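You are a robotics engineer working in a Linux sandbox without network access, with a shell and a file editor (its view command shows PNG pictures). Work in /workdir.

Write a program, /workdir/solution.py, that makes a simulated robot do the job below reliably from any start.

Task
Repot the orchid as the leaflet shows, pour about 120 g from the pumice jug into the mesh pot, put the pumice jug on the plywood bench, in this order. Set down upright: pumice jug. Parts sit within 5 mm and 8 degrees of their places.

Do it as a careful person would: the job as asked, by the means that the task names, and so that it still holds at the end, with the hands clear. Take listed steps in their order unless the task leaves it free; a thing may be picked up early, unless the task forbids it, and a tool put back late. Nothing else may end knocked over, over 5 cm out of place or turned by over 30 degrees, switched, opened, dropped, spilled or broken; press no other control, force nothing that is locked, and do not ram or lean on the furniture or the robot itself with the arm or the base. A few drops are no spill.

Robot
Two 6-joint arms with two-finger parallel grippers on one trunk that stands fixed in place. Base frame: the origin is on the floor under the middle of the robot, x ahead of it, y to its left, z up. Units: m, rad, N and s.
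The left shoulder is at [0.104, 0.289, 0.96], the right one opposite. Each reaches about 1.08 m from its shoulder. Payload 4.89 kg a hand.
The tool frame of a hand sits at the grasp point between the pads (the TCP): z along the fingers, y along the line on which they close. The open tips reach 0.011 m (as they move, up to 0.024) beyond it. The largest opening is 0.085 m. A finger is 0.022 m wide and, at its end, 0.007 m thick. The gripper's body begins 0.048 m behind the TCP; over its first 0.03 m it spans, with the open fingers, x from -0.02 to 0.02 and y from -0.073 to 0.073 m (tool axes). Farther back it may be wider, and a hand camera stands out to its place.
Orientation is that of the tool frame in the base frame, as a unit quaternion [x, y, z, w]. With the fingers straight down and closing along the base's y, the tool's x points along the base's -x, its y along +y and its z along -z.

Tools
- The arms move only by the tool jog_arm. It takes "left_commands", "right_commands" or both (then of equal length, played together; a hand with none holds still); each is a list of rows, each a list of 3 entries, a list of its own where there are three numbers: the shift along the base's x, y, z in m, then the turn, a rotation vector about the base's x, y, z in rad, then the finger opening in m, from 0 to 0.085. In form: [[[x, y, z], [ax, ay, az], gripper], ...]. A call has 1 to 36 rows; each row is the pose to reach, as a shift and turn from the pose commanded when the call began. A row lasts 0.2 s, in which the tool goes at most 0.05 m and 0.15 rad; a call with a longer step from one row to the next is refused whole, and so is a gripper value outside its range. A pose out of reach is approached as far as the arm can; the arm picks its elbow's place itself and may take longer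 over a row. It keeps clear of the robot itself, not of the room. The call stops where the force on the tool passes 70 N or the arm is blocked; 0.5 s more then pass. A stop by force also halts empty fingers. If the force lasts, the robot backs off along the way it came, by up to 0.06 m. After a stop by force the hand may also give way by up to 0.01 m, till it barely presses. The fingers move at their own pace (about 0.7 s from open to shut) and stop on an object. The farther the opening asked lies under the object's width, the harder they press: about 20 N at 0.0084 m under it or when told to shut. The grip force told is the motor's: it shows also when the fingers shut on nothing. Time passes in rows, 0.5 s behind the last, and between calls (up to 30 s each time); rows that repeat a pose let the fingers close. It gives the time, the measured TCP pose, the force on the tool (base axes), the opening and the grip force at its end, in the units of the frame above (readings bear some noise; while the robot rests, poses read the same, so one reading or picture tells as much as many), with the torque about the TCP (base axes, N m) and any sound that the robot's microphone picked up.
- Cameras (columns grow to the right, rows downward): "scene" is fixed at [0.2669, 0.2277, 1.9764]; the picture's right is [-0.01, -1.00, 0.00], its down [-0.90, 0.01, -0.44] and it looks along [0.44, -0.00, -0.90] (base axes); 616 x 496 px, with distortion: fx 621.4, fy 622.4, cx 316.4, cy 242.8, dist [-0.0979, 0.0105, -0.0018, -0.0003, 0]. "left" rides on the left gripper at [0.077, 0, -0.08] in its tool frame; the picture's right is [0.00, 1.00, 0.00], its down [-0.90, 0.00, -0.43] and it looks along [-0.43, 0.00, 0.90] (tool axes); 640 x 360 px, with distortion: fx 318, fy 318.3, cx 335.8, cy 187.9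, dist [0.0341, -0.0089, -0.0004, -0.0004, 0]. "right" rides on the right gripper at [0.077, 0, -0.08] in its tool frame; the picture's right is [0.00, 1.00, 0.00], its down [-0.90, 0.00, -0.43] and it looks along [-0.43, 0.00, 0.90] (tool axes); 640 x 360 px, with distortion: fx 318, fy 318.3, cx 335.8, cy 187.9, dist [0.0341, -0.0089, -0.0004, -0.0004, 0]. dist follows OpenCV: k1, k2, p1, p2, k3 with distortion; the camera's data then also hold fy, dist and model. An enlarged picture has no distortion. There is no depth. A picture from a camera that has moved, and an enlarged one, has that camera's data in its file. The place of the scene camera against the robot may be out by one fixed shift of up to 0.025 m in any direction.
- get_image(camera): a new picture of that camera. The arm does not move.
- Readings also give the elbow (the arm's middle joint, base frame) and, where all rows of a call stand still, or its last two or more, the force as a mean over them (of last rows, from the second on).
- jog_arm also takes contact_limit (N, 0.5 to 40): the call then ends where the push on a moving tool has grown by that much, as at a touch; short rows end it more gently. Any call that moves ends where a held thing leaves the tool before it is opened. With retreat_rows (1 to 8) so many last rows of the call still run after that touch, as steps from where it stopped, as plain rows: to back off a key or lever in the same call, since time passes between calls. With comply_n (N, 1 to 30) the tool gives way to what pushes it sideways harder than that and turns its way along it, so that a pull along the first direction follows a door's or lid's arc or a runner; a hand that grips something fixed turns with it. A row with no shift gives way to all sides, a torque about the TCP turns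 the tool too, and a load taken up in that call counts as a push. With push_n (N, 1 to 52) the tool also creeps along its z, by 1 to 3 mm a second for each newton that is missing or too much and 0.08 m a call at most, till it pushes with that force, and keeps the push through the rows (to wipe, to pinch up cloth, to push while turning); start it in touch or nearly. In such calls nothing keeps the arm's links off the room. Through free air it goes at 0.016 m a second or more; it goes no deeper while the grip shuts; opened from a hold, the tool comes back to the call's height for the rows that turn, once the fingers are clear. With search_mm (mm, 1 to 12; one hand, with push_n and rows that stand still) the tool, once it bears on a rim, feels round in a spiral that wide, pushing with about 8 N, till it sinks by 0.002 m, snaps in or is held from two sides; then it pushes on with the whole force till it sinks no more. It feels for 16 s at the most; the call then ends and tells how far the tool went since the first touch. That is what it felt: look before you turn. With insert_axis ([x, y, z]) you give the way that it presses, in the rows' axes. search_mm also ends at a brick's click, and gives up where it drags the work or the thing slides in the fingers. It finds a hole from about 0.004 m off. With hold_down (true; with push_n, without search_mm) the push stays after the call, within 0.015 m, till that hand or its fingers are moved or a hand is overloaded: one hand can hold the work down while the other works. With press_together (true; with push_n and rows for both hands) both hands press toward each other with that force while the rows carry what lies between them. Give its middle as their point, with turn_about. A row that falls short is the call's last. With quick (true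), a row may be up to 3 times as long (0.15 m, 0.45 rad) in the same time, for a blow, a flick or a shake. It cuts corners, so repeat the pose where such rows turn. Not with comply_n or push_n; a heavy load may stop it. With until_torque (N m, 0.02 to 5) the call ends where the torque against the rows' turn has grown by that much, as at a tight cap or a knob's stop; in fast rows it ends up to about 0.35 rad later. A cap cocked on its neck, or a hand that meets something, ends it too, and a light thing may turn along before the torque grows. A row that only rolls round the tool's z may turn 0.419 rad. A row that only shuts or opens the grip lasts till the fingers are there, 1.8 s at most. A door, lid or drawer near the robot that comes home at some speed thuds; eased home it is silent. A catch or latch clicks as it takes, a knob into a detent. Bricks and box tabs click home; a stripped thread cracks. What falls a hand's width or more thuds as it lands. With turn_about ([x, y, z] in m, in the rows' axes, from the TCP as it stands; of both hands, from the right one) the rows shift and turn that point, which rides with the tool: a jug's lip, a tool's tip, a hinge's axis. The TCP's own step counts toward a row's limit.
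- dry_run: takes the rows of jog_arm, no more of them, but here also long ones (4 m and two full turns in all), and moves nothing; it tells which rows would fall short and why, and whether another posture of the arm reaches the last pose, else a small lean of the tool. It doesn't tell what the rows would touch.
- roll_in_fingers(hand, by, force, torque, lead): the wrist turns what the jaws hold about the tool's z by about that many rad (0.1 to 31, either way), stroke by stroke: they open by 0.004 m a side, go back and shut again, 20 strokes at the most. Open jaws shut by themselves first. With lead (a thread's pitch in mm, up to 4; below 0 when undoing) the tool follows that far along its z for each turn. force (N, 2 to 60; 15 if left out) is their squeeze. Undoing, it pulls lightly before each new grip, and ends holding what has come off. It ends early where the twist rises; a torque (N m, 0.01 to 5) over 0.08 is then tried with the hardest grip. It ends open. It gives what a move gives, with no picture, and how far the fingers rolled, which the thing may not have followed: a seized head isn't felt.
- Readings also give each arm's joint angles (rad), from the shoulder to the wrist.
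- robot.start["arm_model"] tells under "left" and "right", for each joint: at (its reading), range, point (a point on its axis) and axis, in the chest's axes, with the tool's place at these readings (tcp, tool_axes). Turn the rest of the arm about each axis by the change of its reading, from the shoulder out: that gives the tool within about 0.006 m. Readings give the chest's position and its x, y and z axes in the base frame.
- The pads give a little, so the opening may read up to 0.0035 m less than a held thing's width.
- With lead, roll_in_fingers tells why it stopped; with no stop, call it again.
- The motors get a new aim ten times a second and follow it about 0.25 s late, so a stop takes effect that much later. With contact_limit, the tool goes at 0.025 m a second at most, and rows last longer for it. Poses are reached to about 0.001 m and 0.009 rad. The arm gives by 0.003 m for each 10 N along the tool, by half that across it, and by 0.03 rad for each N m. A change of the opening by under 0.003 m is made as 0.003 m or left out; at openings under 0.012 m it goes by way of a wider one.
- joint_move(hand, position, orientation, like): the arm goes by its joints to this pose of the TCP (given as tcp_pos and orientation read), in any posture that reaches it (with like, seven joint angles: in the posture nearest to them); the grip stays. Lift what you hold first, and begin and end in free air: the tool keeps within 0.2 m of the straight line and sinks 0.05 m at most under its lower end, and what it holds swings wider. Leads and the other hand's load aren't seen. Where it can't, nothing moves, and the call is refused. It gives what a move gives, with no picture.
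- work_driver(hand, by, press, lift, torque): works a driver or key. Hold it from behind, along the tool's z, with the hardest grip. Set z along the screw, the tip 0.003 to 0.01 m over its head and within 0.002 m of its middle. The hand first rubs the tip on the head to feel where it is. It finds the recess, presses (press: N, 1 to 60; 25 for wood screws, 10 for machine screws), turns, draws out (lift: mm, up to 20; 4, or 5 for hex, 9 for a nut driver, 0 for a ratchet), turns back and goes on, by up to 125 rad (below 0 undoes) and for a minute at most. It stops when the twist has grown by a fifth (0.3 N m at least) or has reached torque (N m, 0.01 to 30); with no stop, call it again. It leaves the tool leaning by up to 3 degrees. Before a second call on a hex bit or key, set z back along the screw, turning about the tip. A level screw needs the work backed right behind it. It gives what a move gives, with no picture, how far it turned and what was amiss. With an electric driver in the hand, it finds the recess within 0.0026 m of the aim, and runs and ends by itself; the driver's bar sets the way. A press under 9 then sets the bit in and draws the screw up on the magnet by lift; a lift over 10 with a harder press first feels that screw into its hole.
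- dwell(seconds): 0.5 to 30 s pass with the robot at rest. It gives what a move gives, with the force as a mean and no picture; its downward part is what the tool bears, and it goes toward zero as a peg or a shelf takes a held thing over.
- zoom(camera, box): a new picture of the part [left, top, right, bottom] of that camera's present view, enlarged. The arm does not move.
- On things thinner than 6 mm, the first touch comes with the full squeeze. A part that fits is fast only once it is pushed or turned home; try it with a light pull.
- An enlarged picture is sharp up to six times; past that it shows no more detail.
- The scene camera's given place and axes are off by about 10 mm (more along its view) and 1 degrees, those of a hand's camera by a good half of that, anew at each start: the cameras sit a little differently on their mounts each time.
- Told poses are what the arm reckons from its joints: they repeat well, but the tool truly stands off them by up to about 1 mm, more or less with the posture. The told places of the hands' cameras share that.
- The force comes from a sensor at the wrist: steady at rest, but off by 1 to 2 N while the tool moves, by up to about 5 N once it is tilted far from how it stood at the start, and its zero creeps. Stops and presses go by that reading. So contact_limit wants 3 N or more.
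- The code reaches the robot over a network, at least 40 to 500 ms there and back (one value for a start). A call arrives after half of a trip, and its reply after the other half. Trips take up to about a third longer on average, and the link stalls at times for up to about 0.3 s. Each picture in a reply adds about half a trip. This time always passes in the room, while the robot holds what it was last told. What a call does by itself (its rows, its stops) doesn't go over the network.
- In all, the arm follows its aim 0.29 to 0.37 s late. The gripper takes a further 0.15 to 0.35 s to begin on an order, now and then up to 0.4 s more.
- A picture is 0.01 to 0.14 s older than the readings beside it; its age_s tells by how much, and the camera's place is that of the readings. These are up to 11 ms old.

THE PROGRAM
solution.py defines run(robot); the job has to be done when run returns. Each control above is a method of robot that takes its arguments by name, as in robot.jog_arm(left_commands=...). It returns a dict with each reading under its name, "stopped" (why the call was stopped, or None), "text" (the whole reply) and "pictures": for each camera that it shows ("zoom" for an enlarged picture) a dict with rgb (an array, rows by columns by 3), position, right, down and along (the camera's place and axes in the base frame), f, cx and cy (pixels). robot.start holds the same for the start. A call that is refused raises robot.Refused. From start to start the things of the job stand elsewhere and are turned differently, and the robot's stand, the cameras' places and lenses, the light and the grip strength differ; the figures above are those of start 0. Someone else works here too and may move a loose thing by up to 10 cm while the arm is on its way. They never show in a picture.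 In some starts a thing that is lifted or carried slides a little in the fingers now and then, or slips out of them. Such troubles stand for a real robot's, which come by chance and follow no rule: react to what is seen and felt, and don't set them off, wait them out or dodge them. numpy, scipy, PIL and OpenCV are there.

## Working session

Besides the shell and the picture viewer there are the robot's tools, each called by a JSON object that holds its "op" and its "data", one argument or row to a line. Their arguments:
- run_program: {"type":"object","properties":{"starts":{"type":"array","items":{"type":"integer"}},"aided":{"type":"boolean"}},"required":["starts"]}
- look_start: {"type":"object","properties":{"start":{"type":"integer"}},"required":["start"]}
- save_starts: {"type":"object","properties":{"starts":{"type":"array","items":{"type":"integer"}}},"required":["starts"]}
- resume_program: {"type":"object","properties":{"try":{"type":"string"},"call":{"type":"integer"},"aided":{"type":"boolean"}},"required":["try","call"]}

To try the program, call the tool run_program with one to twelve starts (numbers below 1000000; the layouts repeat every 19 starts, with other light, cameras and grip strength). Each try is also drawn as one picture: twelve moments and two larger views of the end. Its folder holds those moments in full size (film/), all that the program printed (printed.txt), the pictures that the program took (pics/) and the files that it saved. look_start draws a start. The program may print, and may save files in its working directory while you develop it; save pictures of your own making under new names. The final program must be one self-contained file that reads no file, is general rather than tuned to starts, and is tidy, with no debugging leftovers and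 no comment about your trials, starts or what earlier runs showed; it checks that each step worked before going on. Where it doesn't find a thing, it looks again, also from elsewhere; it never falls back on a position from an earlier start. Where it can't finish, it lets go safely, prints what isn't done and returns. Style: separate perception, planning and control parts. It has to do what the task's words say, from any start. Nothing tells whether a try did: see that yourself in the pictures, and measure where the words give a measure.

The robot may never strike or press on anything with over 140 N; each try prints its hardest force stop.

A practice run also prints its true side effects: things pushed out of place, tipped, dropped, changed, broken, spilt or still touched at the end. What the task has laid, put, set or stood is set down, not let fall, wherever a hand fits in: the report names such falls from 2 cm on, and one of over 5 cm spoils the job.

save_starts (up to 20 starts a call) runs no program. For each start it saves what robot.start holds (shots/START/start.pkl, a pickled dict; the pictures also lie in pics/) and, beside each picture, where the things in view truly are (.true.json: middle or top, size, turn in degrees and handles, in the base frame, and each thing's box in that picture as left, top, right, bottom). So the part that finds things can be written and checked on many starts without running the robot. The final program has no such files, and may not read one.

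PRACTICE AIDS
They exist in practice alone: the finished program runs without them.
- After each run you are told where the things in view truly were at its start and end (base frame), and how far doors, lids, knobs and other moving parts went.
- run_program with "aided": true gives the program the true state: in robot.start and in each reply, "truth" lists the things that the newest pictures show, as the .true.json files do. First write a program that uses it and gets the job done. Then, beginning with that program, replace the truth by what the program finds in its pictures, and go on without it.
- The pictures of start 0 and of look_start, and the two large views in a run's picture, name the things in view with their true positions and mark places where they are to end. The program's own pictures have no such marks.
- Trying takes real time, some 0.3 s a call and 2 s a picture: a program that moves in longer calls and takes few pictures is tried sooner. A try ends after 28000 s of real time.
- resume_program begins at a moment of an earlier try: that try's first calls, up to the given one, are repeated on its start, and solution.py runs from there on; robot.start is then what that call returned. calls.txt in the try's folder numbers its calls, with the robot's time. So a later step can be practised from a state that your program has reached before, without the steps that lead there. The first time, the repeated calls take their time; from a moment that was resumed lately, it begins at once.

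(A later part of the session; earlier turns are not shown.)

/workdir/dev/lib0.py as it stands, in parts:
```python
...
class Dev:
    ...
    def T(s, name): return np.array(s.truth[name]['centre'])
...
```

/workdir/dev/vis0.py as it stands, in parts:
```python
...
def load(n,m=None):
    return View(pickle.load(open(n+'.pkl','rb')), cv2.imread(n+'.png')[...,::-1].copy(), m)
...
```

```bash
mkdir -p /workdir/src; cd /workdir; cat > src/a_geometry.py <<'E'
"""Repot an orchid and top it up with pumice.

The left arm does the work; the right one lends its camera. Poses are 4x4 matrices in the base
frame, lengths are metres and angles degrees. A thing's frame lies in the middle of its foot.
The file has five parts: geometry and the kit, perception, planning, control, and the job.
"""
from dataclasses import dataclass
from functools import lru_cache
from itertools import product

import cv2
import numpy as np
from scipy.optimize import least_squares
from scipy.spatial import cKDTree
from scipy.spatial.transform import Rotation

# ======================================================================================
# Geometry
# ======================================================================================

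X, Y, Z = np.eye(3)
DOWN = np.diag([-1.0, 1.0, -1.0, 1.0])
norm = np.linalg.norm
inv = np.linalg.inv


class Failed(Exception):
    """A step did not work out; the message says what was seen or felt."""


def toward(yaw):
    return np.array([np.cos(np.radians(yaw)), np.sin(np.radians(yaw)), 0.0])


def bearing(vector):
    return np.degrees(np.arctan2(vector[1], vector[0]))


def wrap(angle, period=360):
    return (angle + period / 2) % period - period / 2


def rigid(position=(0, 0, 0), rotvec=(0, 0, 0)):
    pose = np.eye(4)
    pose[:3, :3] = cv2.Rodrigues(np.array(rotvec, float))[0]
    pose[:3, 3] = position
    return pose


def turn(axis, angle):
    return rigid(rotvec=np.radians(angle) * np.asarray(axis))


def at(position, yaw=0.0):
    return rigid(position, np.radians(yaw) * Z)


def spot(pose):
    return pose[..., :3, 3]


def yaw_of(pose):
    return bearing(pose[:3, 0])


def tilt_of(pose):
    return np.degrees(np.arccos(np.clip(pose[2, 2], -1, 1)))


def rotvec(start, end):
    return Rotation.from_matrix(end[:3, :3] @ start[:3, :3].T).as_rotvec()


def apply(pose, points):
    return points @ np.swapaxes(pose[..., :3, :3], -1, -2) + (
        pose[..., None, :3, 3] if pose.ndim > 2 else pose[:3, 3])


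def resample(poses, step, angle):
    """The path through the poses, without its first one, in pieces of at most step and angle."""
    out = []
    for start, end in zip(poses, poses[1:]):
        move, swing = spot(end) - spot(start), rotvec(start, end)
        count = max(1, int(np.ceil(max(norm(move) / step, np.degrees(norm(swing)) / angle))))
        for part in np.arange(1, count + 1) / count:
            pose = rigid(rotvec=swing * part) @ start
            pose[:3, 3] = spot(start) + move * part
            out.append(pose)
    return out


def line(start, end, step):
    start, end = np.array(start, float), np.array(end, float)
    return np.linspace(start, end, int(np.ceil(norm(end - start) / step)) + 1)


def circle(radius, height, count, middle=(0, 0)):
    angle = np.linspace(0, 2 * np.pi, count, endpoint=False)
    return np.c_[middle[0] + radius * np.cos(angle), middle[1] + radius * np.sin(angle),
                 np.full(count, height)]


def lathe(*profile, middle=(0, 0), step=0.003):
    """Points on the surface swept by a profile of (radius, height) corners."""
    return np.vstack([circle(r, z, 1 + int(2 * np.pi * r / step), middle)
                      for a, b in zip(profile, profile[1:]) for r, z in line(a, b, step)])


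def block(low, high, step=0.003):
    """Points on the faces of a box."""
    axes = [line([a], [b], step)[:, 0] for a, b in zip(low, high)]
    grid = np.stack(np.meshgrid(*axes), -1).reshape(-1, 3)
    return grid[(np.isclose(grid, low) | np.isclose(grid, high)).any(1)]

E
cat > src/b_kit.py <<'E'

# ======================================================================================
# The kit: shapes of its parts, where they belong and how they can be held
# ======================================================================================

COVER_RIM, COVER_HEIGHT = 0.0745, 0.115
MESH_RIM, MESH_HEIGHT = 0.066, 0.105
JUG_RIM, JUG_HEIGHT = 0.042, 0.125
CANE_TUBE = at(0.047 * X)
GAUGE_TUBE = at(0.045 * toward(-118))
TAG_SLOT = at(0.048 * toward(118), 118)
LEAF_FAN = ((0.075, -0.029, 0.029), (0.125, -0.030, 0.030), (0.160, -0.045, 0.042),
            (0.185, -0.074, 0.073), (0.235, -0.082, 0.078), (0.252, -0.086, -0.020))


@dataclass(frozen=True)
class Grasp:
    tool: np.ndarray      # the tool in the thing's frame
    back: np.ndarray      # from there to where the open hand is clear of the thing
    cost: float = 0.0


@dataclass(frozen=True, eq=False)
class Part:
    name: str
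    surface: np.ndarray
    grasps: tuple = ()
    opening: float = 0.0        # fingers on the way in
    squeeze: float = 0.0        # opening asked for when gripping
    release: float = 0.0        # fingers on the way out
    held: tuple = (0.0, 0.0)    # range of the opening read with the thing in the hand
    lift: float = 0.03          # way up that frees it where it first stands
    entry: float = 0.03         # way down into its place
    leans: tuple = ((0, 0),)    # how far it may lean at the foot and the top of those ways


def pinch(tips, yaw, lean, reach=0.024):
    """Tool with its finger tips at a point, closing across yaw and leaning toward it."""
    return at(tips, yaw) @ turn(Y, lean) @ DOWN @ at(-reach * Z)


def corner_pinch(corner, yaw, lean):
    """As pinch, placed by the pads' leading corner, which is the higher one."""
    return pinch(corner, yaw, lean) @ at(-np.sign(lean) * 0.011 * X)


def rim_pinches(radius, height, slope, depth, azimuths):
    grasps = []
    for azimuth, side, lean in product(azimuths, (90, -90), (0, 15, -15, 30, -30, 45, -45)):
        wall = turn(Z, azimuth) @ at([radius, 0, height]) @ turn(Y, slope)
        tips = (0.008 * abs(np.sin(np.radians(lean))) - depth) * Z
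        grasps.append(Grasp(wall @ pinch(tips, side, lean), wall[:3, 2] * 0.045, abs(lean) / 45))
    return tuple(grasps)


def orchid_surface():
    height, left, right = np.array(LEAF_FAN).T
    rows = [block((np.interp(z, height, left), -0.014, z), (np.interp(z, height, right), 0.02, z),
                  0.004) for z in np.arange(0.075, 0.253, 0.004)]
    return np.vstack(rows + [lathe((0.024, 0.006), (0.024, 0.075))])


def handle_surface():
    bends = ((0.042, 0, 0.103), (0.066, 0, 0.102), (0.0745, 0, 0.093), (0.0745, 0, 0.04),
             (0.04, 0, 0.025))
    core = np.vstack([line(a, b, 0.003) for a, b in zip(bends, bends[1:])])
    return np.vstack([core + 0.0055 * side for side in (X, -X, Y, -Y, Z, -Z)])


def along_tool(tool, way, cost=0.0):
    return Grasp(tool, -way * tool[:3, 2], cost)


COVER = Part("cover pot", np.vstack([lathe((0.05, 0.008), (0.07, 0.115), (COVER_RIM, 0.115)),
                                     lathe((COVER_RIM, 0.115), (0.055, 0), step=0.005)]))
OLD_POT = Part("old pot", lathe((0.03, 0), (0.038, 0.07), (0.044, 0.072)))
HOLDER = Part("holder", block((-0.02, -0.075, 0), (0.02, 0.075, 0.035)))
RISER = Part(
    "riser", lathe((0.043, 0), (0.043, 0.02), (0.047, 0.02), (0.047, 0)),
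    tuple(Grasp(pinch(0.025 * toward(spoke) + 0.01 * Z, spoke + 180, lean), 0.05 * Z,
                abs(lean - 15) / 20) for spoke in range(0, 360, 60) for lean in (15, 10, 20)),
    opening=0.016, release=0.013, held=(0.0015, 0.0045), entry=0.12)
MESH = Part(
    "mesh pot",
    np.vstack([lathe((0.045, 0), (0.06, 0.105), (MESH_RIM, 0.105), (0.063, 0.098), (0.047, 0))]
              + [lathe((r, 0.105), (r, 0.055), middle=spot(tube))
                 for tube, r in ((CANE_TUBE, 0.0073), (GAUGE_TUBE, 0.01), (TAG_SLOT, 0.01))]),
    rim_pinches(0.063, MESH_HEIGHT, 9, 0.013, (45, 60, 75, 160, 180, 200, 285, 300, 315)),
    opening=0.024, release=0.016, held=(0.003, 0.009), entry=0.105)
CONE = Part(
    "air cone", lathe((0.024, 0), (0.024, 0.004), (0.0115, 0.004), (0.0115, 0.035), (0.004, 0.048)),
    tuple(along_tool(pinch(0.027 * Z, yaw, lean, 0.023), 0.06, abs(lean) / 30)
          for yaw in range(0, 360, 15) for lean in (0, 20, -20, 40, -40)),
    opening=0.04, squeeze=0.012, release=0.027, held=(0.018, 0.026), entry=0.115)
ORCHID = Part(
    "orchid", orchid_surface(),
    tuple(Grasp(at([0.015, 0.002, 0.2], yaw) @ DOWN, 0.085 * Z) for yaw in (0, 180)),
    opening=0.07, release=0.045, held=(0.022, 0.032), lift=0.085, entry=0.11,
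    leans=((0, 0), (0, 5), (0, 9), (3, 10), (6, 13)))
CANE = Part(
    "cane", lathe((0.0035, 0), (0.0035, 0.2), (0, 0.2)),
    tuple(Grasp(pinch(0.175 * Z - 0.006 * np.sin(np.radians(lean)) * toward(yaw), yaw, lean),
                0.045 * Z, abs(lean - 10) / 30)
          for yaw in range(0, 360, 15) for lean in (0, 10, 20, 30, -20, -30)),
    opening=0.03, release=0.016, held=(0.004, 0.009), lift=0.045, entry=0.06)
GAUGE = Part(
    "gauge", lathe((0.006, 0), (0.006, 0.091), (0, 0.091)),
    tuple(along_tool(corner_pinch(0.076 * Z - np.sign(lean) * 0.006 * toward(yaw), yaw, lean),
                     0.045, abs(abs(lean) - 25) / 30)
          for yaw in range(0, 360, 15) for lean in (25, 35, -25, -35)),
    opening=0.03, squeeze=0.004, release=0.02, held=(0.009, 0.014), lift=0.045, entry=0.06)
TAG = Part(
    "name tag", block((-0.001, -0.009, 0), (0.001, 0.009, 0.09), 0.002),
    tuple(along_tool(corner_pinch(0.077 * Z - 0.002 * Y, side * 90, side * lean), 0.04,
                     abs(lean - 35) / 30) for side in (1, -1) for lean in (25, 35, 45, 55)),
    opening=0.018, release=0.01, held=(0.0008, 0.0035), lift=0.045, entry=0.05)
JUG = Part(
    "pumice jug",
    np.vstack([lathe((0.039, 0), (JUG_RIM, 0.125), (0.039, 0.125), (0.037, 0.09), (0, 0.09)),
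               handle_surface()]),
    rim_pinches(0.0405, JUG_HEIGHT, 1, 0.021, range(45, 316, 45)),
    opening=0.025, release=0.02, held=(0.002, 0.009), lift=0.02, entry=0.02)
HANDLE_GRASPS = tuple(
    along_tool(at([0.07, 0, 0.09], 180) @ turn(Y, dip - 90) @ DOWN, 0.05, abs(dip - 15) / 10)
    for dip in (15, 10, 5, 0))

E
cat > src/d_planning.py <<'E'

# ======================================================================================
# Planning
# ======================================================================================

FAR = 0.03
TRUNK = 0.2


@lru_cache(maxsize=None)
def hand_spheres(opening):
    """Rows of (x, y, z, radius) in the tool frame that cover the gripper and its camera."""
    half = opening / 2
    tip = np.sqrt(0.057 ** 2 - (half - 0.005) ** 2) - 0.0328
    swing = 0.8 * (1 - opening / 0.085) - 0.12
    knuckle = (0.0306 + 0.0317 * np.cos(swing), -0.0835 + 0.0317 * np.sin(swing))
    joint = (half + 0.0255, tip - 0.051)
    bars = (((half + 0.0035, tip - 0.0035), (half + 0.0035, tip - 0.0035), 0.0075, 0.0035),
            ((half + 0.0035, tip - 0.0035), (half + 0.0035, tip - 0.0035), 0.0, 0.0035),
            ((half + 0.0055, tip - 0.012), (half + 0.0065, tip - 0.036), 0.005, 0.0055),
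            ((half + 0.015, tip - 0.046), joint, 0.007, 0.007),
            (joint, knuckle, 0.007, 0.007),
            ((half + 0.0075, tip - 0.0445), (0.0132, -0.0775), 0.013, 0.0065))
    rows = {(x, side * y, z, radius) for start, end, offset, radius in bars
            for y, z in line(start, end, 0.013) for x in (offset, -offset) for side in (1, -1)}
    body = [(0, y, -0.068, 0.02) for y in (-0.015, 0.015)]
    body += [(0, 0, -z, 0.041) for z in np.arange(0.1, 0.22, 0.025)]
    body += [(0.083, 0, -0.092, 0.021), (0.052, 0, -0.1, 0.016), (-0.044, 0, -0.095, 0.021)]
    return np.array(sorted(rows) + body)


class Kinematics:
    """Closed-form postures of one arm, elbow up; the right arm mirrors the left."""

    def __init__(self, start, side):
        model = start["arm_model"][side]
        point, axis = np.array(model["point"]), np.array(model["axis"])
        self.base = np.array(start["chest position"]) + point[0]
        self.mirror = np.array([1, 1 if side == "left" else -1, 1])
        self.limits = np.delete(np.array(model["range"]), 2, axis=0)
        across = axis[1]
        self.upper, self.lower = (norm(np.cross(point[b] - point[a], across))
                                  for a, b in ((1, 3), (3, 4)))
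        self.offset = abs((point[5] - point[0]) @ across)
        self.wrist = abs((point[6] - point[4]) @ axis[5])
        self.hand = abs((np.array(model["tcp"]) - point[5]) @ axis[6])

    def solve(self, poses):
        """Joint angles, spare reach (negative: none) and spheres on the arm, for each pose."""
        tool_x, tool_z = poses[..., :3, 0] * self.mirror, poses[..., :3, 2] * self.mirror
        centre = (spot(poses) - self.base) * self.mirror - self.hand * tool_z
        aside = np.clip(self.offset / norm(centre[..., :2], axis=-1), 0, 1)
        swing = np.arctan2(centre[..., 1], centre[..., 0]) + np.arcsin(aside)
        out = np.stack([np.cos(swing), np.sin(swing), 0 * swing], -1)
        across = np.cross(Z, out)
        dot = lambda a, b: np.sum(a * b, -1)
        pitch = np.arctan2(dot(tool_z, out), -tool_z[..., 2])
        link = out * np.cos(pitch)[..., None] + Z * np.sin(pitch)[..., None]
        wrist = centre - self.wrist * link + self.offset * across
        span = norm(wrist, axis=-1)
        bend = np.arccos(np.clip((span ** 2 - self.upper ** 2 - self.lower ** 2)
                                 / (2 * self.upper * self.lower), -1, 1))
        raised = np.arctan2(dot(wrist, out), wrist[..., 2]) - np.arctan2(
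            self.lower * np.sin(bend), self.upper + self.lower * np.cos(bend))
        side = np.arcsin(np.clip(dot(tool_z, across), -1, 1))
        roll = np.arctan2(dot(np.cross(link, tool_x), tool_z), -dot(link, tool_x))
        joints = np.stack([-swing, raised, bend, raised + bend + pitch, np.pi / 2 + side, roll], -1)
        slack = np.minimum(joints - self.limits[:, 0], self.limits[:, 1] - joints).min(-1)
        spare = np.min([self.upper + self.lower - 0.008 - span, (slack - 0.05) / 5,
                        (1.15 - abs(side)) / 5], axis=0)
        elbow = self.upper * (out * np.sin(raised)[..., None] + Z * np.cos(raised)[..., None])
        balls = [centre + 0.015 * link, centre - self.wrist * link,
                 wrist - self.offset / 2 * across, wrist]
        balls += [wrist + part * (elbow - wrist) for part in (0.15, 0.3, 0.45, 0.6, 0.8, 1)]
        return joints, spare, np.stack(balls, -2) * self.mirror + self.base


class Space:
    """What stands in the way: surface points, the bench top and the robot's own body."""

    def __init__(self, arm, bench, clouds):
        self.arm, self.bench = arm, bench
        self.tree = cKDTree(np.vstack(clouds))

    def gaps(self, points, radii, bench=True):
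        gap = self.tree.query(points, distance_upper_bound=FAR + np.max(radii))[0] - radii
        if bench:
            below = np.maximum(points[..., 2] - self.bench[2], 0)
            before = np.maximum(self.bench[0] - points[..., 0], 0)
            gap = np.minimum(gap, np.hypot(below, before) - radii)
        return np.minimum(gap.min(-1), FAR)

    def clearance(self, poses, opening, load=None):
        """Least distance of the hand, the arm and a load from everything else, for each pose."""
        hand = hand_spheres(opening)
        points, arm = apply(poses, hand[:, :3]), self.arm.solve(poses)[2]
        gap = np.minimum(self.gaps(points, hand[:, 3]), self.gaps(arm, 0.06))
        bulk = points[..., -10:, None, :] - arm[..., None, 4:8, :]
        gap = np.minimum(gap, norm(bulk, axis=-1).min((-1, -2)) - 0.095)
        gap = np.minimum(gap, norm(arm[..., :4, :2], axis=-1).min(-1) - TRUNK - 0.06)
        if load is not None:
            gap = np.minimum(gap, self.gaps(apply(poses, load), 0.004))
        return gap

    def strain(self, paths):
        """Cost of reaching along each path: infinite where the arm cannot follow it."""
        joints, spare, _ = self.arm.solve(paths)
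        jump = abs(np.diff(joints, axis=-2)).max((-1, -2), initial=0)
        least = spare.min(-1)
        return np.where((least < 0) | (jump > 1), np.inf, np.maximum(0, 1 - least / 0.03) ** 2)

    def price(self, paths, opening, least=0.001):
        """Cost of short ways close to things: their strain, and more the tighter they are."""
        cost = self.strain(paths)
        able = np.isfinite(cost)
        if able.any():
            gap = self.clearance(paths[able], opening).min(-1)
            cost[able] += np.where(gap < least, np.inf, 4 * np.maximum(0, 1 - gap / 0.015) ** 2)
        return cost

    def attitude(self, pose):
        """A tool orientation as its swing from straight down and its yaw, unwound as the wrist is."""
        axis = np.cross(-Z, pose[:3, 2])
        swing = axis / max(norm(axis), 1e-9) * np.arccos(np.clip(-pose[2, 2], -1, 1))
        facing = bearing(spot(pose) - self.arm.base)
        middle = facing + np.degrees(self.arm.solve(pose)[0][5]) * self.arm.mirror[1]
        return np.r_[swing, middle + wrap(yaw_of(rigid(rotvec=-swing) @ pose @ DOWN) - middle)]

    def path(self, stops, attitudes, pivot):
        """Poses that take the pivot, a point in the tool frame, straight from stop to stop."""
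        rows = np.c_[stops, attitudes]
        scale = np.array([0.015] * 3 + [0.08] * 3 + [4.5])
        rows = np.vstack([np.linspace(a, b, 1 + max(1, int(norm((b - a) / scale))), endpoint=False)
                          for a, b in zip(rows, rows[1:])] + [rows[-1]])
        poses = np.tile(np.eye(4), (len(rows), 1, 1))
        poses[:, :3, :3] = (Rotation.from_rotvec(rows[:, 3:6]) * Rotation.from_rotvec(
            np.radians(rows[:, 6:]) * Z)).as_matrix() @ DOWN[:3, :3]
        poses[:, :3, 3] = rows[:, :3] - poses[:, :3, :3] @ pivot
        return poses

    def route(self, start, end, opening, load=None, pivot=np.zeros(3)):
        """The cheapest of a family of paths that go up, across and down; None if all are blocked."""
        a, b = apply(start, pivot), apply(end, pivot)
        first, last = self.attitude(start), self.attitude(end)
        ends = self.clearance(np.array([start, end]), opening, load)
        options = []
        for rise, pull, share in product((0, 0.03, 0.06, 0.1, 0.15, 0.2, 0.27), (0, 0.05, 0.12, 0.22),
                                         (0, 0.4)):
            top = max(a[2], b[2]) + rise
            over = [np.r_[p[:2], top] - pull * toward(bearing(p - self.arm.base)) for p in (a, b)]
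            stops = np.array([a, *over, b])
            options.append((norm(np.diff(stops, axis=0), axis=1).sum() + 0.1 * share, share, stops))
        options.append((norm(b - a), 0, np.array([a, a, b, b])))
        best, cheapest = None, np.inf
        for length, share, stops in sorted(options, key=lambda option: option[0]):
            if length >= cheapest:
                break
            poses = self.path(stops, [first + (last - first) * part
                                      for part in (0, share, 1 - share, 1)], pivot)
            if not np.isfinite(self.strain(poses)):
                continue
            away = [norm(spot(poses) - spot(pose), axis=1) for pose in (start, end)]
            wish = np.min([np.full(len(poses), FAR)] + [gap + way / 2 for gap, way in zip(ends, away)], 0)
            gap = self.clearance(poses, opening, load)
            cost = length + 40 * np.maximum(0, wish - gap).max()
            if (gap > np.minimum(wish - 0.002, 0.008)).all() and cost < cheapest:
                best, cheapest = poses, cost
        return best


@dataclass
class Transfer:
    """Tool poses for moving a thing: in to the grip, up, down into its place, and away."""
    grasp: Grasp
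    goal: np.ndarray
    approach: np.ndarray
    lift: np.ndarray
    entry: np.ndarray
    retreat: np.ndarray


def upward(pose, height, lean, base):
    """Poses of a thing that rises from pose, leaning more and more toward the arm's base."""
    axis = np.cross(Z, toward(bearing(base - spot(pose))))
    return np.array([at(spot(pose) + height * part * Z)
                     @ turn(axis, lean[0] + (lean[1] - lean[0]) * part) @ at(-spot(pose)) @ pose
                     for part in np.linspace(0, 1, 7)])


def plan_end(space, around, part, grasps, pose, height, opening):
    """For each grasp of a thing at pose: the cost, the hand's way out and its way up with the thing.

    around is the space with the thing itself in it, which the open fingers have to miss."""
    tools = np.array([grasp.tool for grasp in grasps])
    backs = np.array([[at(grasp.back * part) for part in np.linspace(0, 1, 5)] for grasp in grasps])
    best = np.full(len(grasps), np.inf)
    outs, ups = np.zeros((len(grasps), 5, 4, 4)), np.zeros((len(grasps), 7, 4, 4))
    for lean in part.leans:
        rising = upward(pose, height, lean, space.arm.base)
        out, up = rising[0] @ backs @ tools[:, None], rising[None] @ tools[:, None]
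        cost = space.price(out, opening) + space.price(up, part.held[1]) + sum(lean) / 8
        able = np.isfinite(cost)
        if able.any():
            cost[able] += np.where(around.clearance(out[able], opening).min(-1) < -0.003, np.inf, 0)
        better = cost < best
        best[better], outs[better], ups[better] = cost[better], out[better], up[better]
    return best, outs, ups


def plan_transfers(space, part, pose, goals, grasps, lift, entry):
    """Ways to move a thing to one of the (pose, cost) goals, the cheapest first."""
    def around(where):
        return Space(space.arm, space.bench, [apply(where, part.surface)])

    taking, approaches, lifts = plan_end(space, around(pose), part, grasps, pose, lift, part.opening)
    taking += [grasp.cost for grasp in grasps]
    able = [k for k in np.argsort(taking) if np.isfinite(taking[k])]
    found = []
    for goal, extra in goals if able else ():
        placing, retreats, entries = plan_end(space, around(goal), part, [grasps[k] for k in able],
                                              goal, entry, part.release)
        found += [(taking[k] + cost + extra,
                   Transfer(grasps[k], goal, approaches[k][::-1], lifts[k], down[::-1], out))
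                  for k, cost, out, down in zip(able, placing, retreats, entries) if np.isfinite(cost)]
    return [transfer for _, transfer in sorted(found, key=lambda pair: pair[0])]


def load_points(part, held):
    """A sparse cover of a held thing, in the tool frame."""
    _, first = np.unique(np.round(part.surface / 0.012), axis=0, return_index=True)
    return apply(held, part.surface[first])

E
cat > dev/t_kin.py <<'E'
import pickle,sys
exec(open('/workdir/src/a_geometry.py').read()+open('/workdir/src/b_kit.py').read()+open('/workdir/src/d_planning.py').read())
np.set_printoptions(precision=3,suppress=True,linewidth=200)
st=pickle.load(open('/workdir/shots/10/start.pkl','rb'))
def P(p,q): T=np.eye(4); T[:3,:3]=Rotation.from_quat(q).as_matrix(); T[:3,3]=p; return T
L=Kinematics(st,'left'); R=Kinematics(st,'right'); print(L.upper,L.lower,L.offset,L.wrist,L.hand)
print(L.solve(P([0.7195,0.2111,1.0029],[0.001,0.976,0,-0.216]))[:2],[0.098, 0.77, 0.805, 1.14, 1.531, 0.087])
print(L.solve(P([0.6151, 0.0242, 0.8247],[0.149, 0.805, -0.103, 0.565]))[:2],[0.45, 0.97, 2.016, 4.21, 1.651, 0.026])
print(L.solve(P([0.6879, 0.1333, 0.9073],[0.001, 0.895, 0.0, -0.445]))[:2],[0.182, 1.346, 0.026, 0.456, 1.428, 0.108])
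print(R.solve(P([0.45, -0.4498, 1.2],[0,1,0,0]))[:2],[-0.426, -0.281, 1.663, 1.382, 1.571, -0.426])
print(len(hand_spheres(0.02)),[(p.name,len(p.surface),len(p.grasps)) for p in (COVER,RISER,MESH,CONE,ORCHID,CANE,GAUGE,TAG,JUG)])
S=Space(L,[.5,0,.74],[np.zeros((1,3))])
for yaw in (0,90,170,-170,-150): T=at([.7,.1,1],yaw)@DOWN; print(yaw,L.solve(T)[0][5],S.attitude(T))
E
python3 dev/t_kin.py
```

```text
0.4250223408670951 0.3920573315028474 0.13399942 0.09997568000000003 0.24205432999999996
(array([0.097, 0.769, 0.804, 1.14 , 1.53 , 0.086]), np.float64(0.05704899340672598)) [0.098, 0.77, 0.805, 1.14, 1.531, 0.087]
(array([0.451, 0.97 , 2.016, 4.208, 1.654, 0.027]), np.float64(0.10133974274653297)) [0.45, 0.97, 2.016, 4.21, 1.651, 0.026]
(array([0.182, 1.331, 0.056, 0.472, 1.427, 0.109]), np.float64(-0.0076782933887517)) [0.182, 1.346, 0.026, 0.456, 1.428, 0.108]
(array([-0.426, -0.28 ,  1.663,  1.382,  1.571, -0.426]), np.float64(0.229950374559123)) [-0.426, -0.281, 1.663, 1.382, 1.571, -0.426]
76 [('cover pot', 7300, 0), ('riser', 1805, 18), ('mesh pot', 10259, 126), ('air cone', 797, 120), ('orchid', 13244, 2), ('cane', 557, 144), ('gauge', 437, 96), ('name tag', 920, 8), ('pumice jug', 5804, 98)]
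0 0.2752268254429978 [ 0. -0.  0.  0.]
90 1.8460231522378945 [ 0. -0.  0. 90.]
170 -3.0408987533462284 [   0.   -0.    0. -190.]
-170 -2.6918329029473624 [   0.   -0.    0. -170.]
-150 -2.3427670525484965 [   0.   -0.    0. -150.]
```

```bash
cd /workdir; ls -la . src dev; cat src/a_geometry.py src/b_kit.py
```

```text
.:
total 40
drwxr-xr-x  8 agent agent 4096 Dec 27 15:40 .
drwxr-xr-x 22 root  root  4096 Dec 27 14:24 ..
drwxr-xr-x  2 agent agent 4096 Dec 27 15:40 dev
-rw-r--r--  1 agent agent  637 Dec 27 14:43 mont.py
drwxr-xr-x  2 agent agent 4096 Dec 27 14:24 pics
drwxr-xr-x 28 agent agent 4096 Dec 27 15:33 runs
drwxr-xr-x 21 agent agent 4096 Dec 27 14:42 shots
-rw-r--r--  1 agent agent 3965 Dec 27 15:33 solution.py
drwxr-xr-x  2 agent agent 4096 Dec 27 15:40 src
drwxr-xr-x  3 agent agent 4096 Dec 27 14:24 start0

dev:
total 116
drwxr-xr-x 2 agent agent 4096 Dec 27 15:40 .
drwxr-xr-x 8 agent agent 4096 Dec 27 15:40 ..
-rw-r--r-- 1 agent agent 1380 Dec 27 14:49 ba0.py
-rw-r--r-- 1 agent agent 1987 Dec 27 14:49 ba1.py
-rw-r--r-- 1 agent agent 1524 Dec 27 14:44 e1.py
-rw-r--r-- 1 agent agent  880 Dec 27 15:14 e10.py
-rw-r--r-- 1 agent agent 1430 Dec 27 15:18 e11.py
-rw-r--r-- 1 agent agent  959 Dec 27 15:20 e12.py
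-rw-r--r-- 1 agent agent  436 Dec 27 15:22 e13.py
-rw-r--r-- 1 agent agent  968 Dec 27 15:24 e14.py
-rw-r--r-- 1 agent agent 1523 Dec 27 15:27 e15.py
-rw-r--r-- 1 agent agent 1110 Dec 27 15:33 e16.py
-rw-r--r-- 1 agent agent 1688 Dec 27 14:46 e2.py
-rw-r--r-- 1 agent agent 2521 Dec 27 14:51 e3.py
-rw-r--r-- 1 agent agent  708 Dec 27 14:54 e4.py
-rw-r--r-- 1 agent agent 2342 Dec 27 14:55 e5.py
-rw-r--r-- 1 agent agent 1024 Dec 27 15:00 e6.py
-rw-r--r-- 1 agent agent 1095 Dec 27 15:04 e7.py
-rw-r--r-- 1 agent agent 1238 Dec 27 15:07 e8.py
-rw-r--r-- 1 agent agent 1625 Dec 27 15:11 e9.py
-rw-r--r-- 1 agent agent 2615 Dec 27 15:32 gauge0.py
-rw-r--r-- 1 agent agent  689 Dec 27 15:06 lay.py
-rw-r--r-- 1 agent agent 4899 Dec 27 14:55 lib0.py
-rw-r--r-- 1 agent agent 2855 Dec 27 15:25 lib1.py
-rw-r--r-- 1 agent agent 1453 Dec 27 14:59 meas.py
-rw-r--r-- 1 agent agent 1882 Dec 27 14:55 orch1.py
-rw-r--r-- 1 agent agent 1168 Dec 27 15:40 t_kin.py
-rw-r--r-- 1 agent agent 3738 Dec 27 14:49 vis0.py

src:
total 36
drwxr-xr-x 2 agent agent  4096 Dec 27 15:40 .
drwxr-xr-x 8 agent agent  4096 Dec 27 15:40 ..
-rw-r--r-- 1 agent agent  3549 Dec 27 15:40 a_geometry.py
-rw-r--r-- 1 agent agent  6244 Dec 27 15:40 b_kit.py
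-rw-r--r-- 1 agent agent 12403 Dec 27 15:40 d_planning.py
"""Repot an orchid and top it up with pumice.

The left arm does the work; the right one lends its camera. Poses are 4x4 matrices in the base
frame, lengths are metres and angles degrees. A thing's frame lies in the middle of its foot.
The file has five parts: geometry and the kit, perception, planning, control, and the job.
"""
from dataclasses import dataclass
from functools import lru_cache
from itertools import product

import cv2
import numpy as np
from scipy.optimize import least_squares
from scipy.spatial import cKDTree
from scipy.spatial.transform import Rotation

# ======================================================================================
# Geometry
# ======================================================================================

X, Y, Z = np.eye(3)
DOWN = np.diag([-1.0, 1.0, -1.0, 1.0])
norm = np.linalg.norm
inv = np.linalg.inv


class Failed(Exception):
    """A step did not work out; the message says what was seen or felt."""


def toward(yaw):
    return np.array([np.cos(np.radians(yaw)), np.sin(np.radians(yaw)), 0.0])


def bearing(vector):
    return np.degrees(np.arctan2(vector[1], vector[0]))


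def wrap(angle, period=360):
    return (angle + period / 2) % period - period / 2


def rigid(position=(0, 0, 0), rotvec=(0, 0, 0)):
    pose = np.eye(4)
    pose[:3, :3] = cv2.Rodrigues(np.array(rotvec, float))[0]
    pose[:3, 3] = position
    return pose


def turn(axis, angle):
    return rigid(rotvec=np.radians(angle) * np.asarray(axis))


def at(position, yaw=0.0):
    return rigid(position, np.radians(yaw) * Z)


def spot(pose):
    return pose[..., :3, 3]


def yaw_of(pose):
    return bearing(pose[:3, 0])


def tilt_of(pose):
    return np.degrees(np.arccos(np.clip(pose[2, 2], -1, 1)))


def rotvec(start, end):
    return Rotation.from_matrix(end[:3, :3] @ start[:3, :3].T).as_rotvec()


def apply(pose, points):
    return points @ np.swapaxes(pose[..., :3, :3], -1, -2) + (
        pose[..., None, :3, 3] if pose.ndim > 2 else pose[:3, 3])


def resample(poses, step, angle):
    """The path through the poses, without its first one, in pieces of at most step and angle."""
    out = []
    for start, end in zip(poses, poses[1:]):
        move, swing = spot(end) - spot(start), rotvec(start, end)
        count = max(1, int(np.ceil(max(norm(move) / step, np.degrees(norm(swing)) / angle))))
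        for part in np.arange(1, count + 1) / count:
            pose = rigid(rotvec=swing * part) @ start
            pose[:3, 3] = spot(start) + move * part
            out.append(pose)
    return out


def line(start, end, step):
    start, end = np.array(start, float), np.array(end, float)
    return np.linspace(start, end, int(np.ceil(norm(end - start) / step)) + 1)


def circle(radius, height, count, middle=(0, 0)):
    angle = np.linspace(0, 2 * np.pi, count, endpoint=False)
    return np.c_[middle[0] + radius * np.cos(angle), middle[1] + radius * np.sin(angle),
                 np.full(count, height)]


def lathe(*profile, middle=(0, 0), step=0.003):
    """Points on the surface swept by a profile of (radius, height) corners."""
    return np.vstack([circle(r, z, 1 + int(2 * np.pi * r / step), middle)
                      for a, b in zip(profile, profile[1:]) for r, z in line(a, b, step)])


def block(low, high, step=0.003):
    """Points on the faces of a box."""
    axes = [line([a], [b], step)[:, 0] for a, b in zip(low, high)]
    grid = np.stack(np.meshgrid(*axes), -1).reshape(-1, 3)
    return grid[(np.isclose(grid, low) | np.isclose(grid, high)).any(1)]


# ======================================================================================
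# The kit: shapes of its parts, where they belong and how they can be held
# ======================================================================================

COVER_RIM, COVER_HEIGHT = 0.0745, 0.115
MESH_RIM, MESH_HEIGHT = 0.066, 0.105
JUG_RIM, JUG_HEIGHT = 0.042, 0.125
CANE_TUBE = at(0.047 * X)
GAUGE_TUBE = at(0.045 * toward(-118))
TAG_SLOT = at(0.048 * toward(118), 118)
LEAF_FAN = ((0.075, -0.029, 0.029), (0.125, -0.030, 0.030), (0.160, -0.045, 0.042),
            (0.185, -0.074, 0.073), (0.235, -0.082, 0.078), (0.252, -0.086, -0.020))


@dataclass(frozen=True)
class Grasp:
    tool: np.ndarray      # the tool in the thing's frame
    back: np.ndarray      # from there to where the open hand is clear of the thing
    cost: float = 0.0


@dataclass(frozen=True, eq=False)
class Part:
    name: str
    surface: np.ndarray
    grasps: tuple = ()
    opening: float = 0.0        # fingers on the way in
    squeeze: float = 0.0        # opening asked for when gripping
    release: float = 0.0        # fingers on the way out
    held: tuple = (0.0, 0.0)    # range of the opening read with the thing in the hand
    lift: float = 0.03          # way up that frees it where it first stands
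    entry: float = 0.03         # way down into its place
    leans: tuple = ((0, 0),)    # how far it may lean at the foot and the top of those ways


def pinch(tips, yaw, lean, reach=0.024):
    """Tool with its finger tips at a point, closing across yaw and leaning toward it."""
    return at(tips, yaw) @ turn(Y, lean) @ DOWN @ at(-reach * Z)


def corner_pinch(corner, yaw, lean):
    """As pinch, placed by the pads' leading corner, which is the higher one."""
    return pinch(corner, yaw, lean) @ at(-np.sign(lean) * 0.011 * X)


def rim_pinches(radius, height, slope, depth, azimuths):
    grasps = []
    for azimuth, side, lean in product(azimuths, (90, -90), (0, 15, -15, 30, -30, 45, -45)):
        wall = turn(Z, azimuth) @ at([radius, 0, height]) @ turn(Y, slope)
        tips = (0.008 * abs(np.sin(np.radians(lean))) - depth) * Z
        grasps.append(Grasp(wall @ pinch(tips, side, lean), wall[:3, 2] * 0.045, abs(lean) / 45))
    return tuple(grasps)


def orchid_surface():
    height, left, right = np.array(LEAF_FAN).T
    rows = [block((np.interp(z, height, left), -0.014, z), (np.interp(z, height, right), 0.02, z),
                  0.004) for z in np.arange(0.075, 0.253, 0.004)]
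    return np.vstack(rows + [lathe((0.024, 0.006), (0.024, 0.075))])


def handle_surface():
    bends = ((0.042, 0, 0.103), (0.066, 0, 0.102), (0.0745, 0, 0.093), (0.0745, 0, 0.04),
             (0.04, 0, 0.025))
    core = np.vstack([line(a, b, 0.003) for a, b in zip(bends, bends[1:])])
    return np.vstack([core + 0.0055 * side for side in (X, -X, Y, -Y, Z, -Z)])


def along_tool(tool, way, cost=0.0):
    return Grasp(tool, -way * tool[:3, 2], cost)


COVER = Part("cover pot", np.vstack([lathe((0.05, 0.008), (0.07, 0.115), (COVER_RIM, 0.115)),
                                     lathe((COVER_RIM, 0.115), (0.055, 0), step=0.005)]))
OLD_POT = Part("old pot", lathe((0.03, 0), (0.038, 0.07), (0.044, 0.072)))
HOLDER = Part("holder", block((-0.02, -0.075, 0), (0.02, 0.075, 0.035)))
RISER = Part(
    "riser", lathe((0.043, 0), (0.043, 0.02), (0.047, 0.02), (0.047, 0)),
    tuple(Grasp(pinch(0.025 * toward(spoke) + 0.01 * Z, spoke + 180, lean), 0.05 * Z,
                abs(lean - 15) / 20) for spoke in range(0, 360, 60) for lean in (15, 10, 20)),
    opening=0.016, release=0.013, held=(0.0015, 0.0045), entry=0.12)
MESH = Part(
    "mesh pot",
    np.vstack([lathe((0.045, 0), (0.06, 0.105), (MESH_RIM, 0.105), (0.063, 0.098), (0.047, 0))]
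              + [lathe((r, 0.105), (r, 0.055), middle=spot(tube))
                 for tube, r in ((CANE_TUBE, 0.0073), (GAUGE_TUBE, 0.01), (TAG_SLOT, 0.01))]),
    rim_pinches(0.063, MESH_HEIGHT, 9, 0.013, (45, 60, 75, 160, 180, 200, 285, 300, 315)),
    opening=0.024, release=0.016, held=(0.003, 0.009), entry=0.105)
CONE = Part(
    "air cone", lathe((0.024, 0), (0.024, 0.004), (0.0115, 0.004), (0.0115, 0.035), (0.004, 0.048)),
    tuple(along_tool(pinch(0.027 * Z, yaw, lean, 0.023), 0.06, abs(lean) / 30)
          for yaw in range(0, 360, 15) for lean in (0, 20, -20, 40, -40)),
    opening=0.04, squeeze=0.012, release=0.027, held=(0.018, 0.026), entry=0.115)
ORCHID = Part(
    "orchid", orchid_surface(),
    tuple(Grasp(at([0.015, 0.002, 0.2], yaw) @ DOWN, 0.085 * Z) for yaw in (0, 180)),
    opening=0.07, release=0.045, held=(0.022, 0.032), lift=0.085, entry=0.11,
    leans=((0, 0), (0, 5), (0, 9), (3, 10), (6, 13)))
CANE = Part(
    "cane", lathe((0.0035, 0), (0.0035, 0.2), (0, 0.2)),
    tuple(Grasp(pinch(0.175 * Z - 0.006 * np.sin(np.radians(lean)) * toward(yaw), yaw, lean),
                0.045 * Z, abs(lean - 10) / 30)
          for yaw in range(0, 360, 15) for lean in (0, 10, 20, 30, -20, -30)),
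    opening=0.03, release=0.016, held=(0.004, 0.009), lift=0.045, entry=0.06)
GAUGE = Part(
    "gauge", lathe((0.006, 0), (0.006, 0.091), (0, 0.091)),
    tuple(along_tool(corner_pinch(0.076 * Z - np.sign(lean) * 0.006 * toward(yaw), yaw, lean),
                     0.045, abs(abs(lean) - 25) / 30)
          for yaw in range(0, 360, 15) for lean in (25, 35, -25, -35)),
    opening=0.03, squeeze=0.004, release=0.02, held=(0.009, 0.014), lift=0.045, entry=0.06)
TAG = Part(
    "name tag", block((-0.001, -0.009, 0), (0.001, 0.009, 0.09), 0.002),
    tuple(along_tool(corner_pinch(0.077 * Z - 0.002 * Y, side * 90, side * lean), 0.04,
                     abs(lean - 35) / 30) for side in (1, -1) for lean in (25, 35, 45, 55)),
    opening=0.018, release=0.01, held=(0.0008, 0.0035), lift=0.045, entry=0.05)
JUG = Part(
    "pumice jug",
    np.vstack([lathe((0.039, 0), (JUG_RIM, 0.125), (0.039, 0.125), (0.037, 0.09), (0, 0.09)),
               handle_surface()]),
    rim_pinches(0.0405, JUG_HEIGHT, 1, 0.021, range(45, 316, 45)),
    opening=0.025, release=0.02, held=(0.002, 0.009), lift=0.02, entry=0.02)
HANDLE_GRASPS = tuple(
    along_tool(at([0.07, 0, 0.09], 180) @ turn(Y, dip - 90) @ DOWN, 0.05, abs(dip - 15) / 10)
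    for dip in (15, 10, 5, 0))
```

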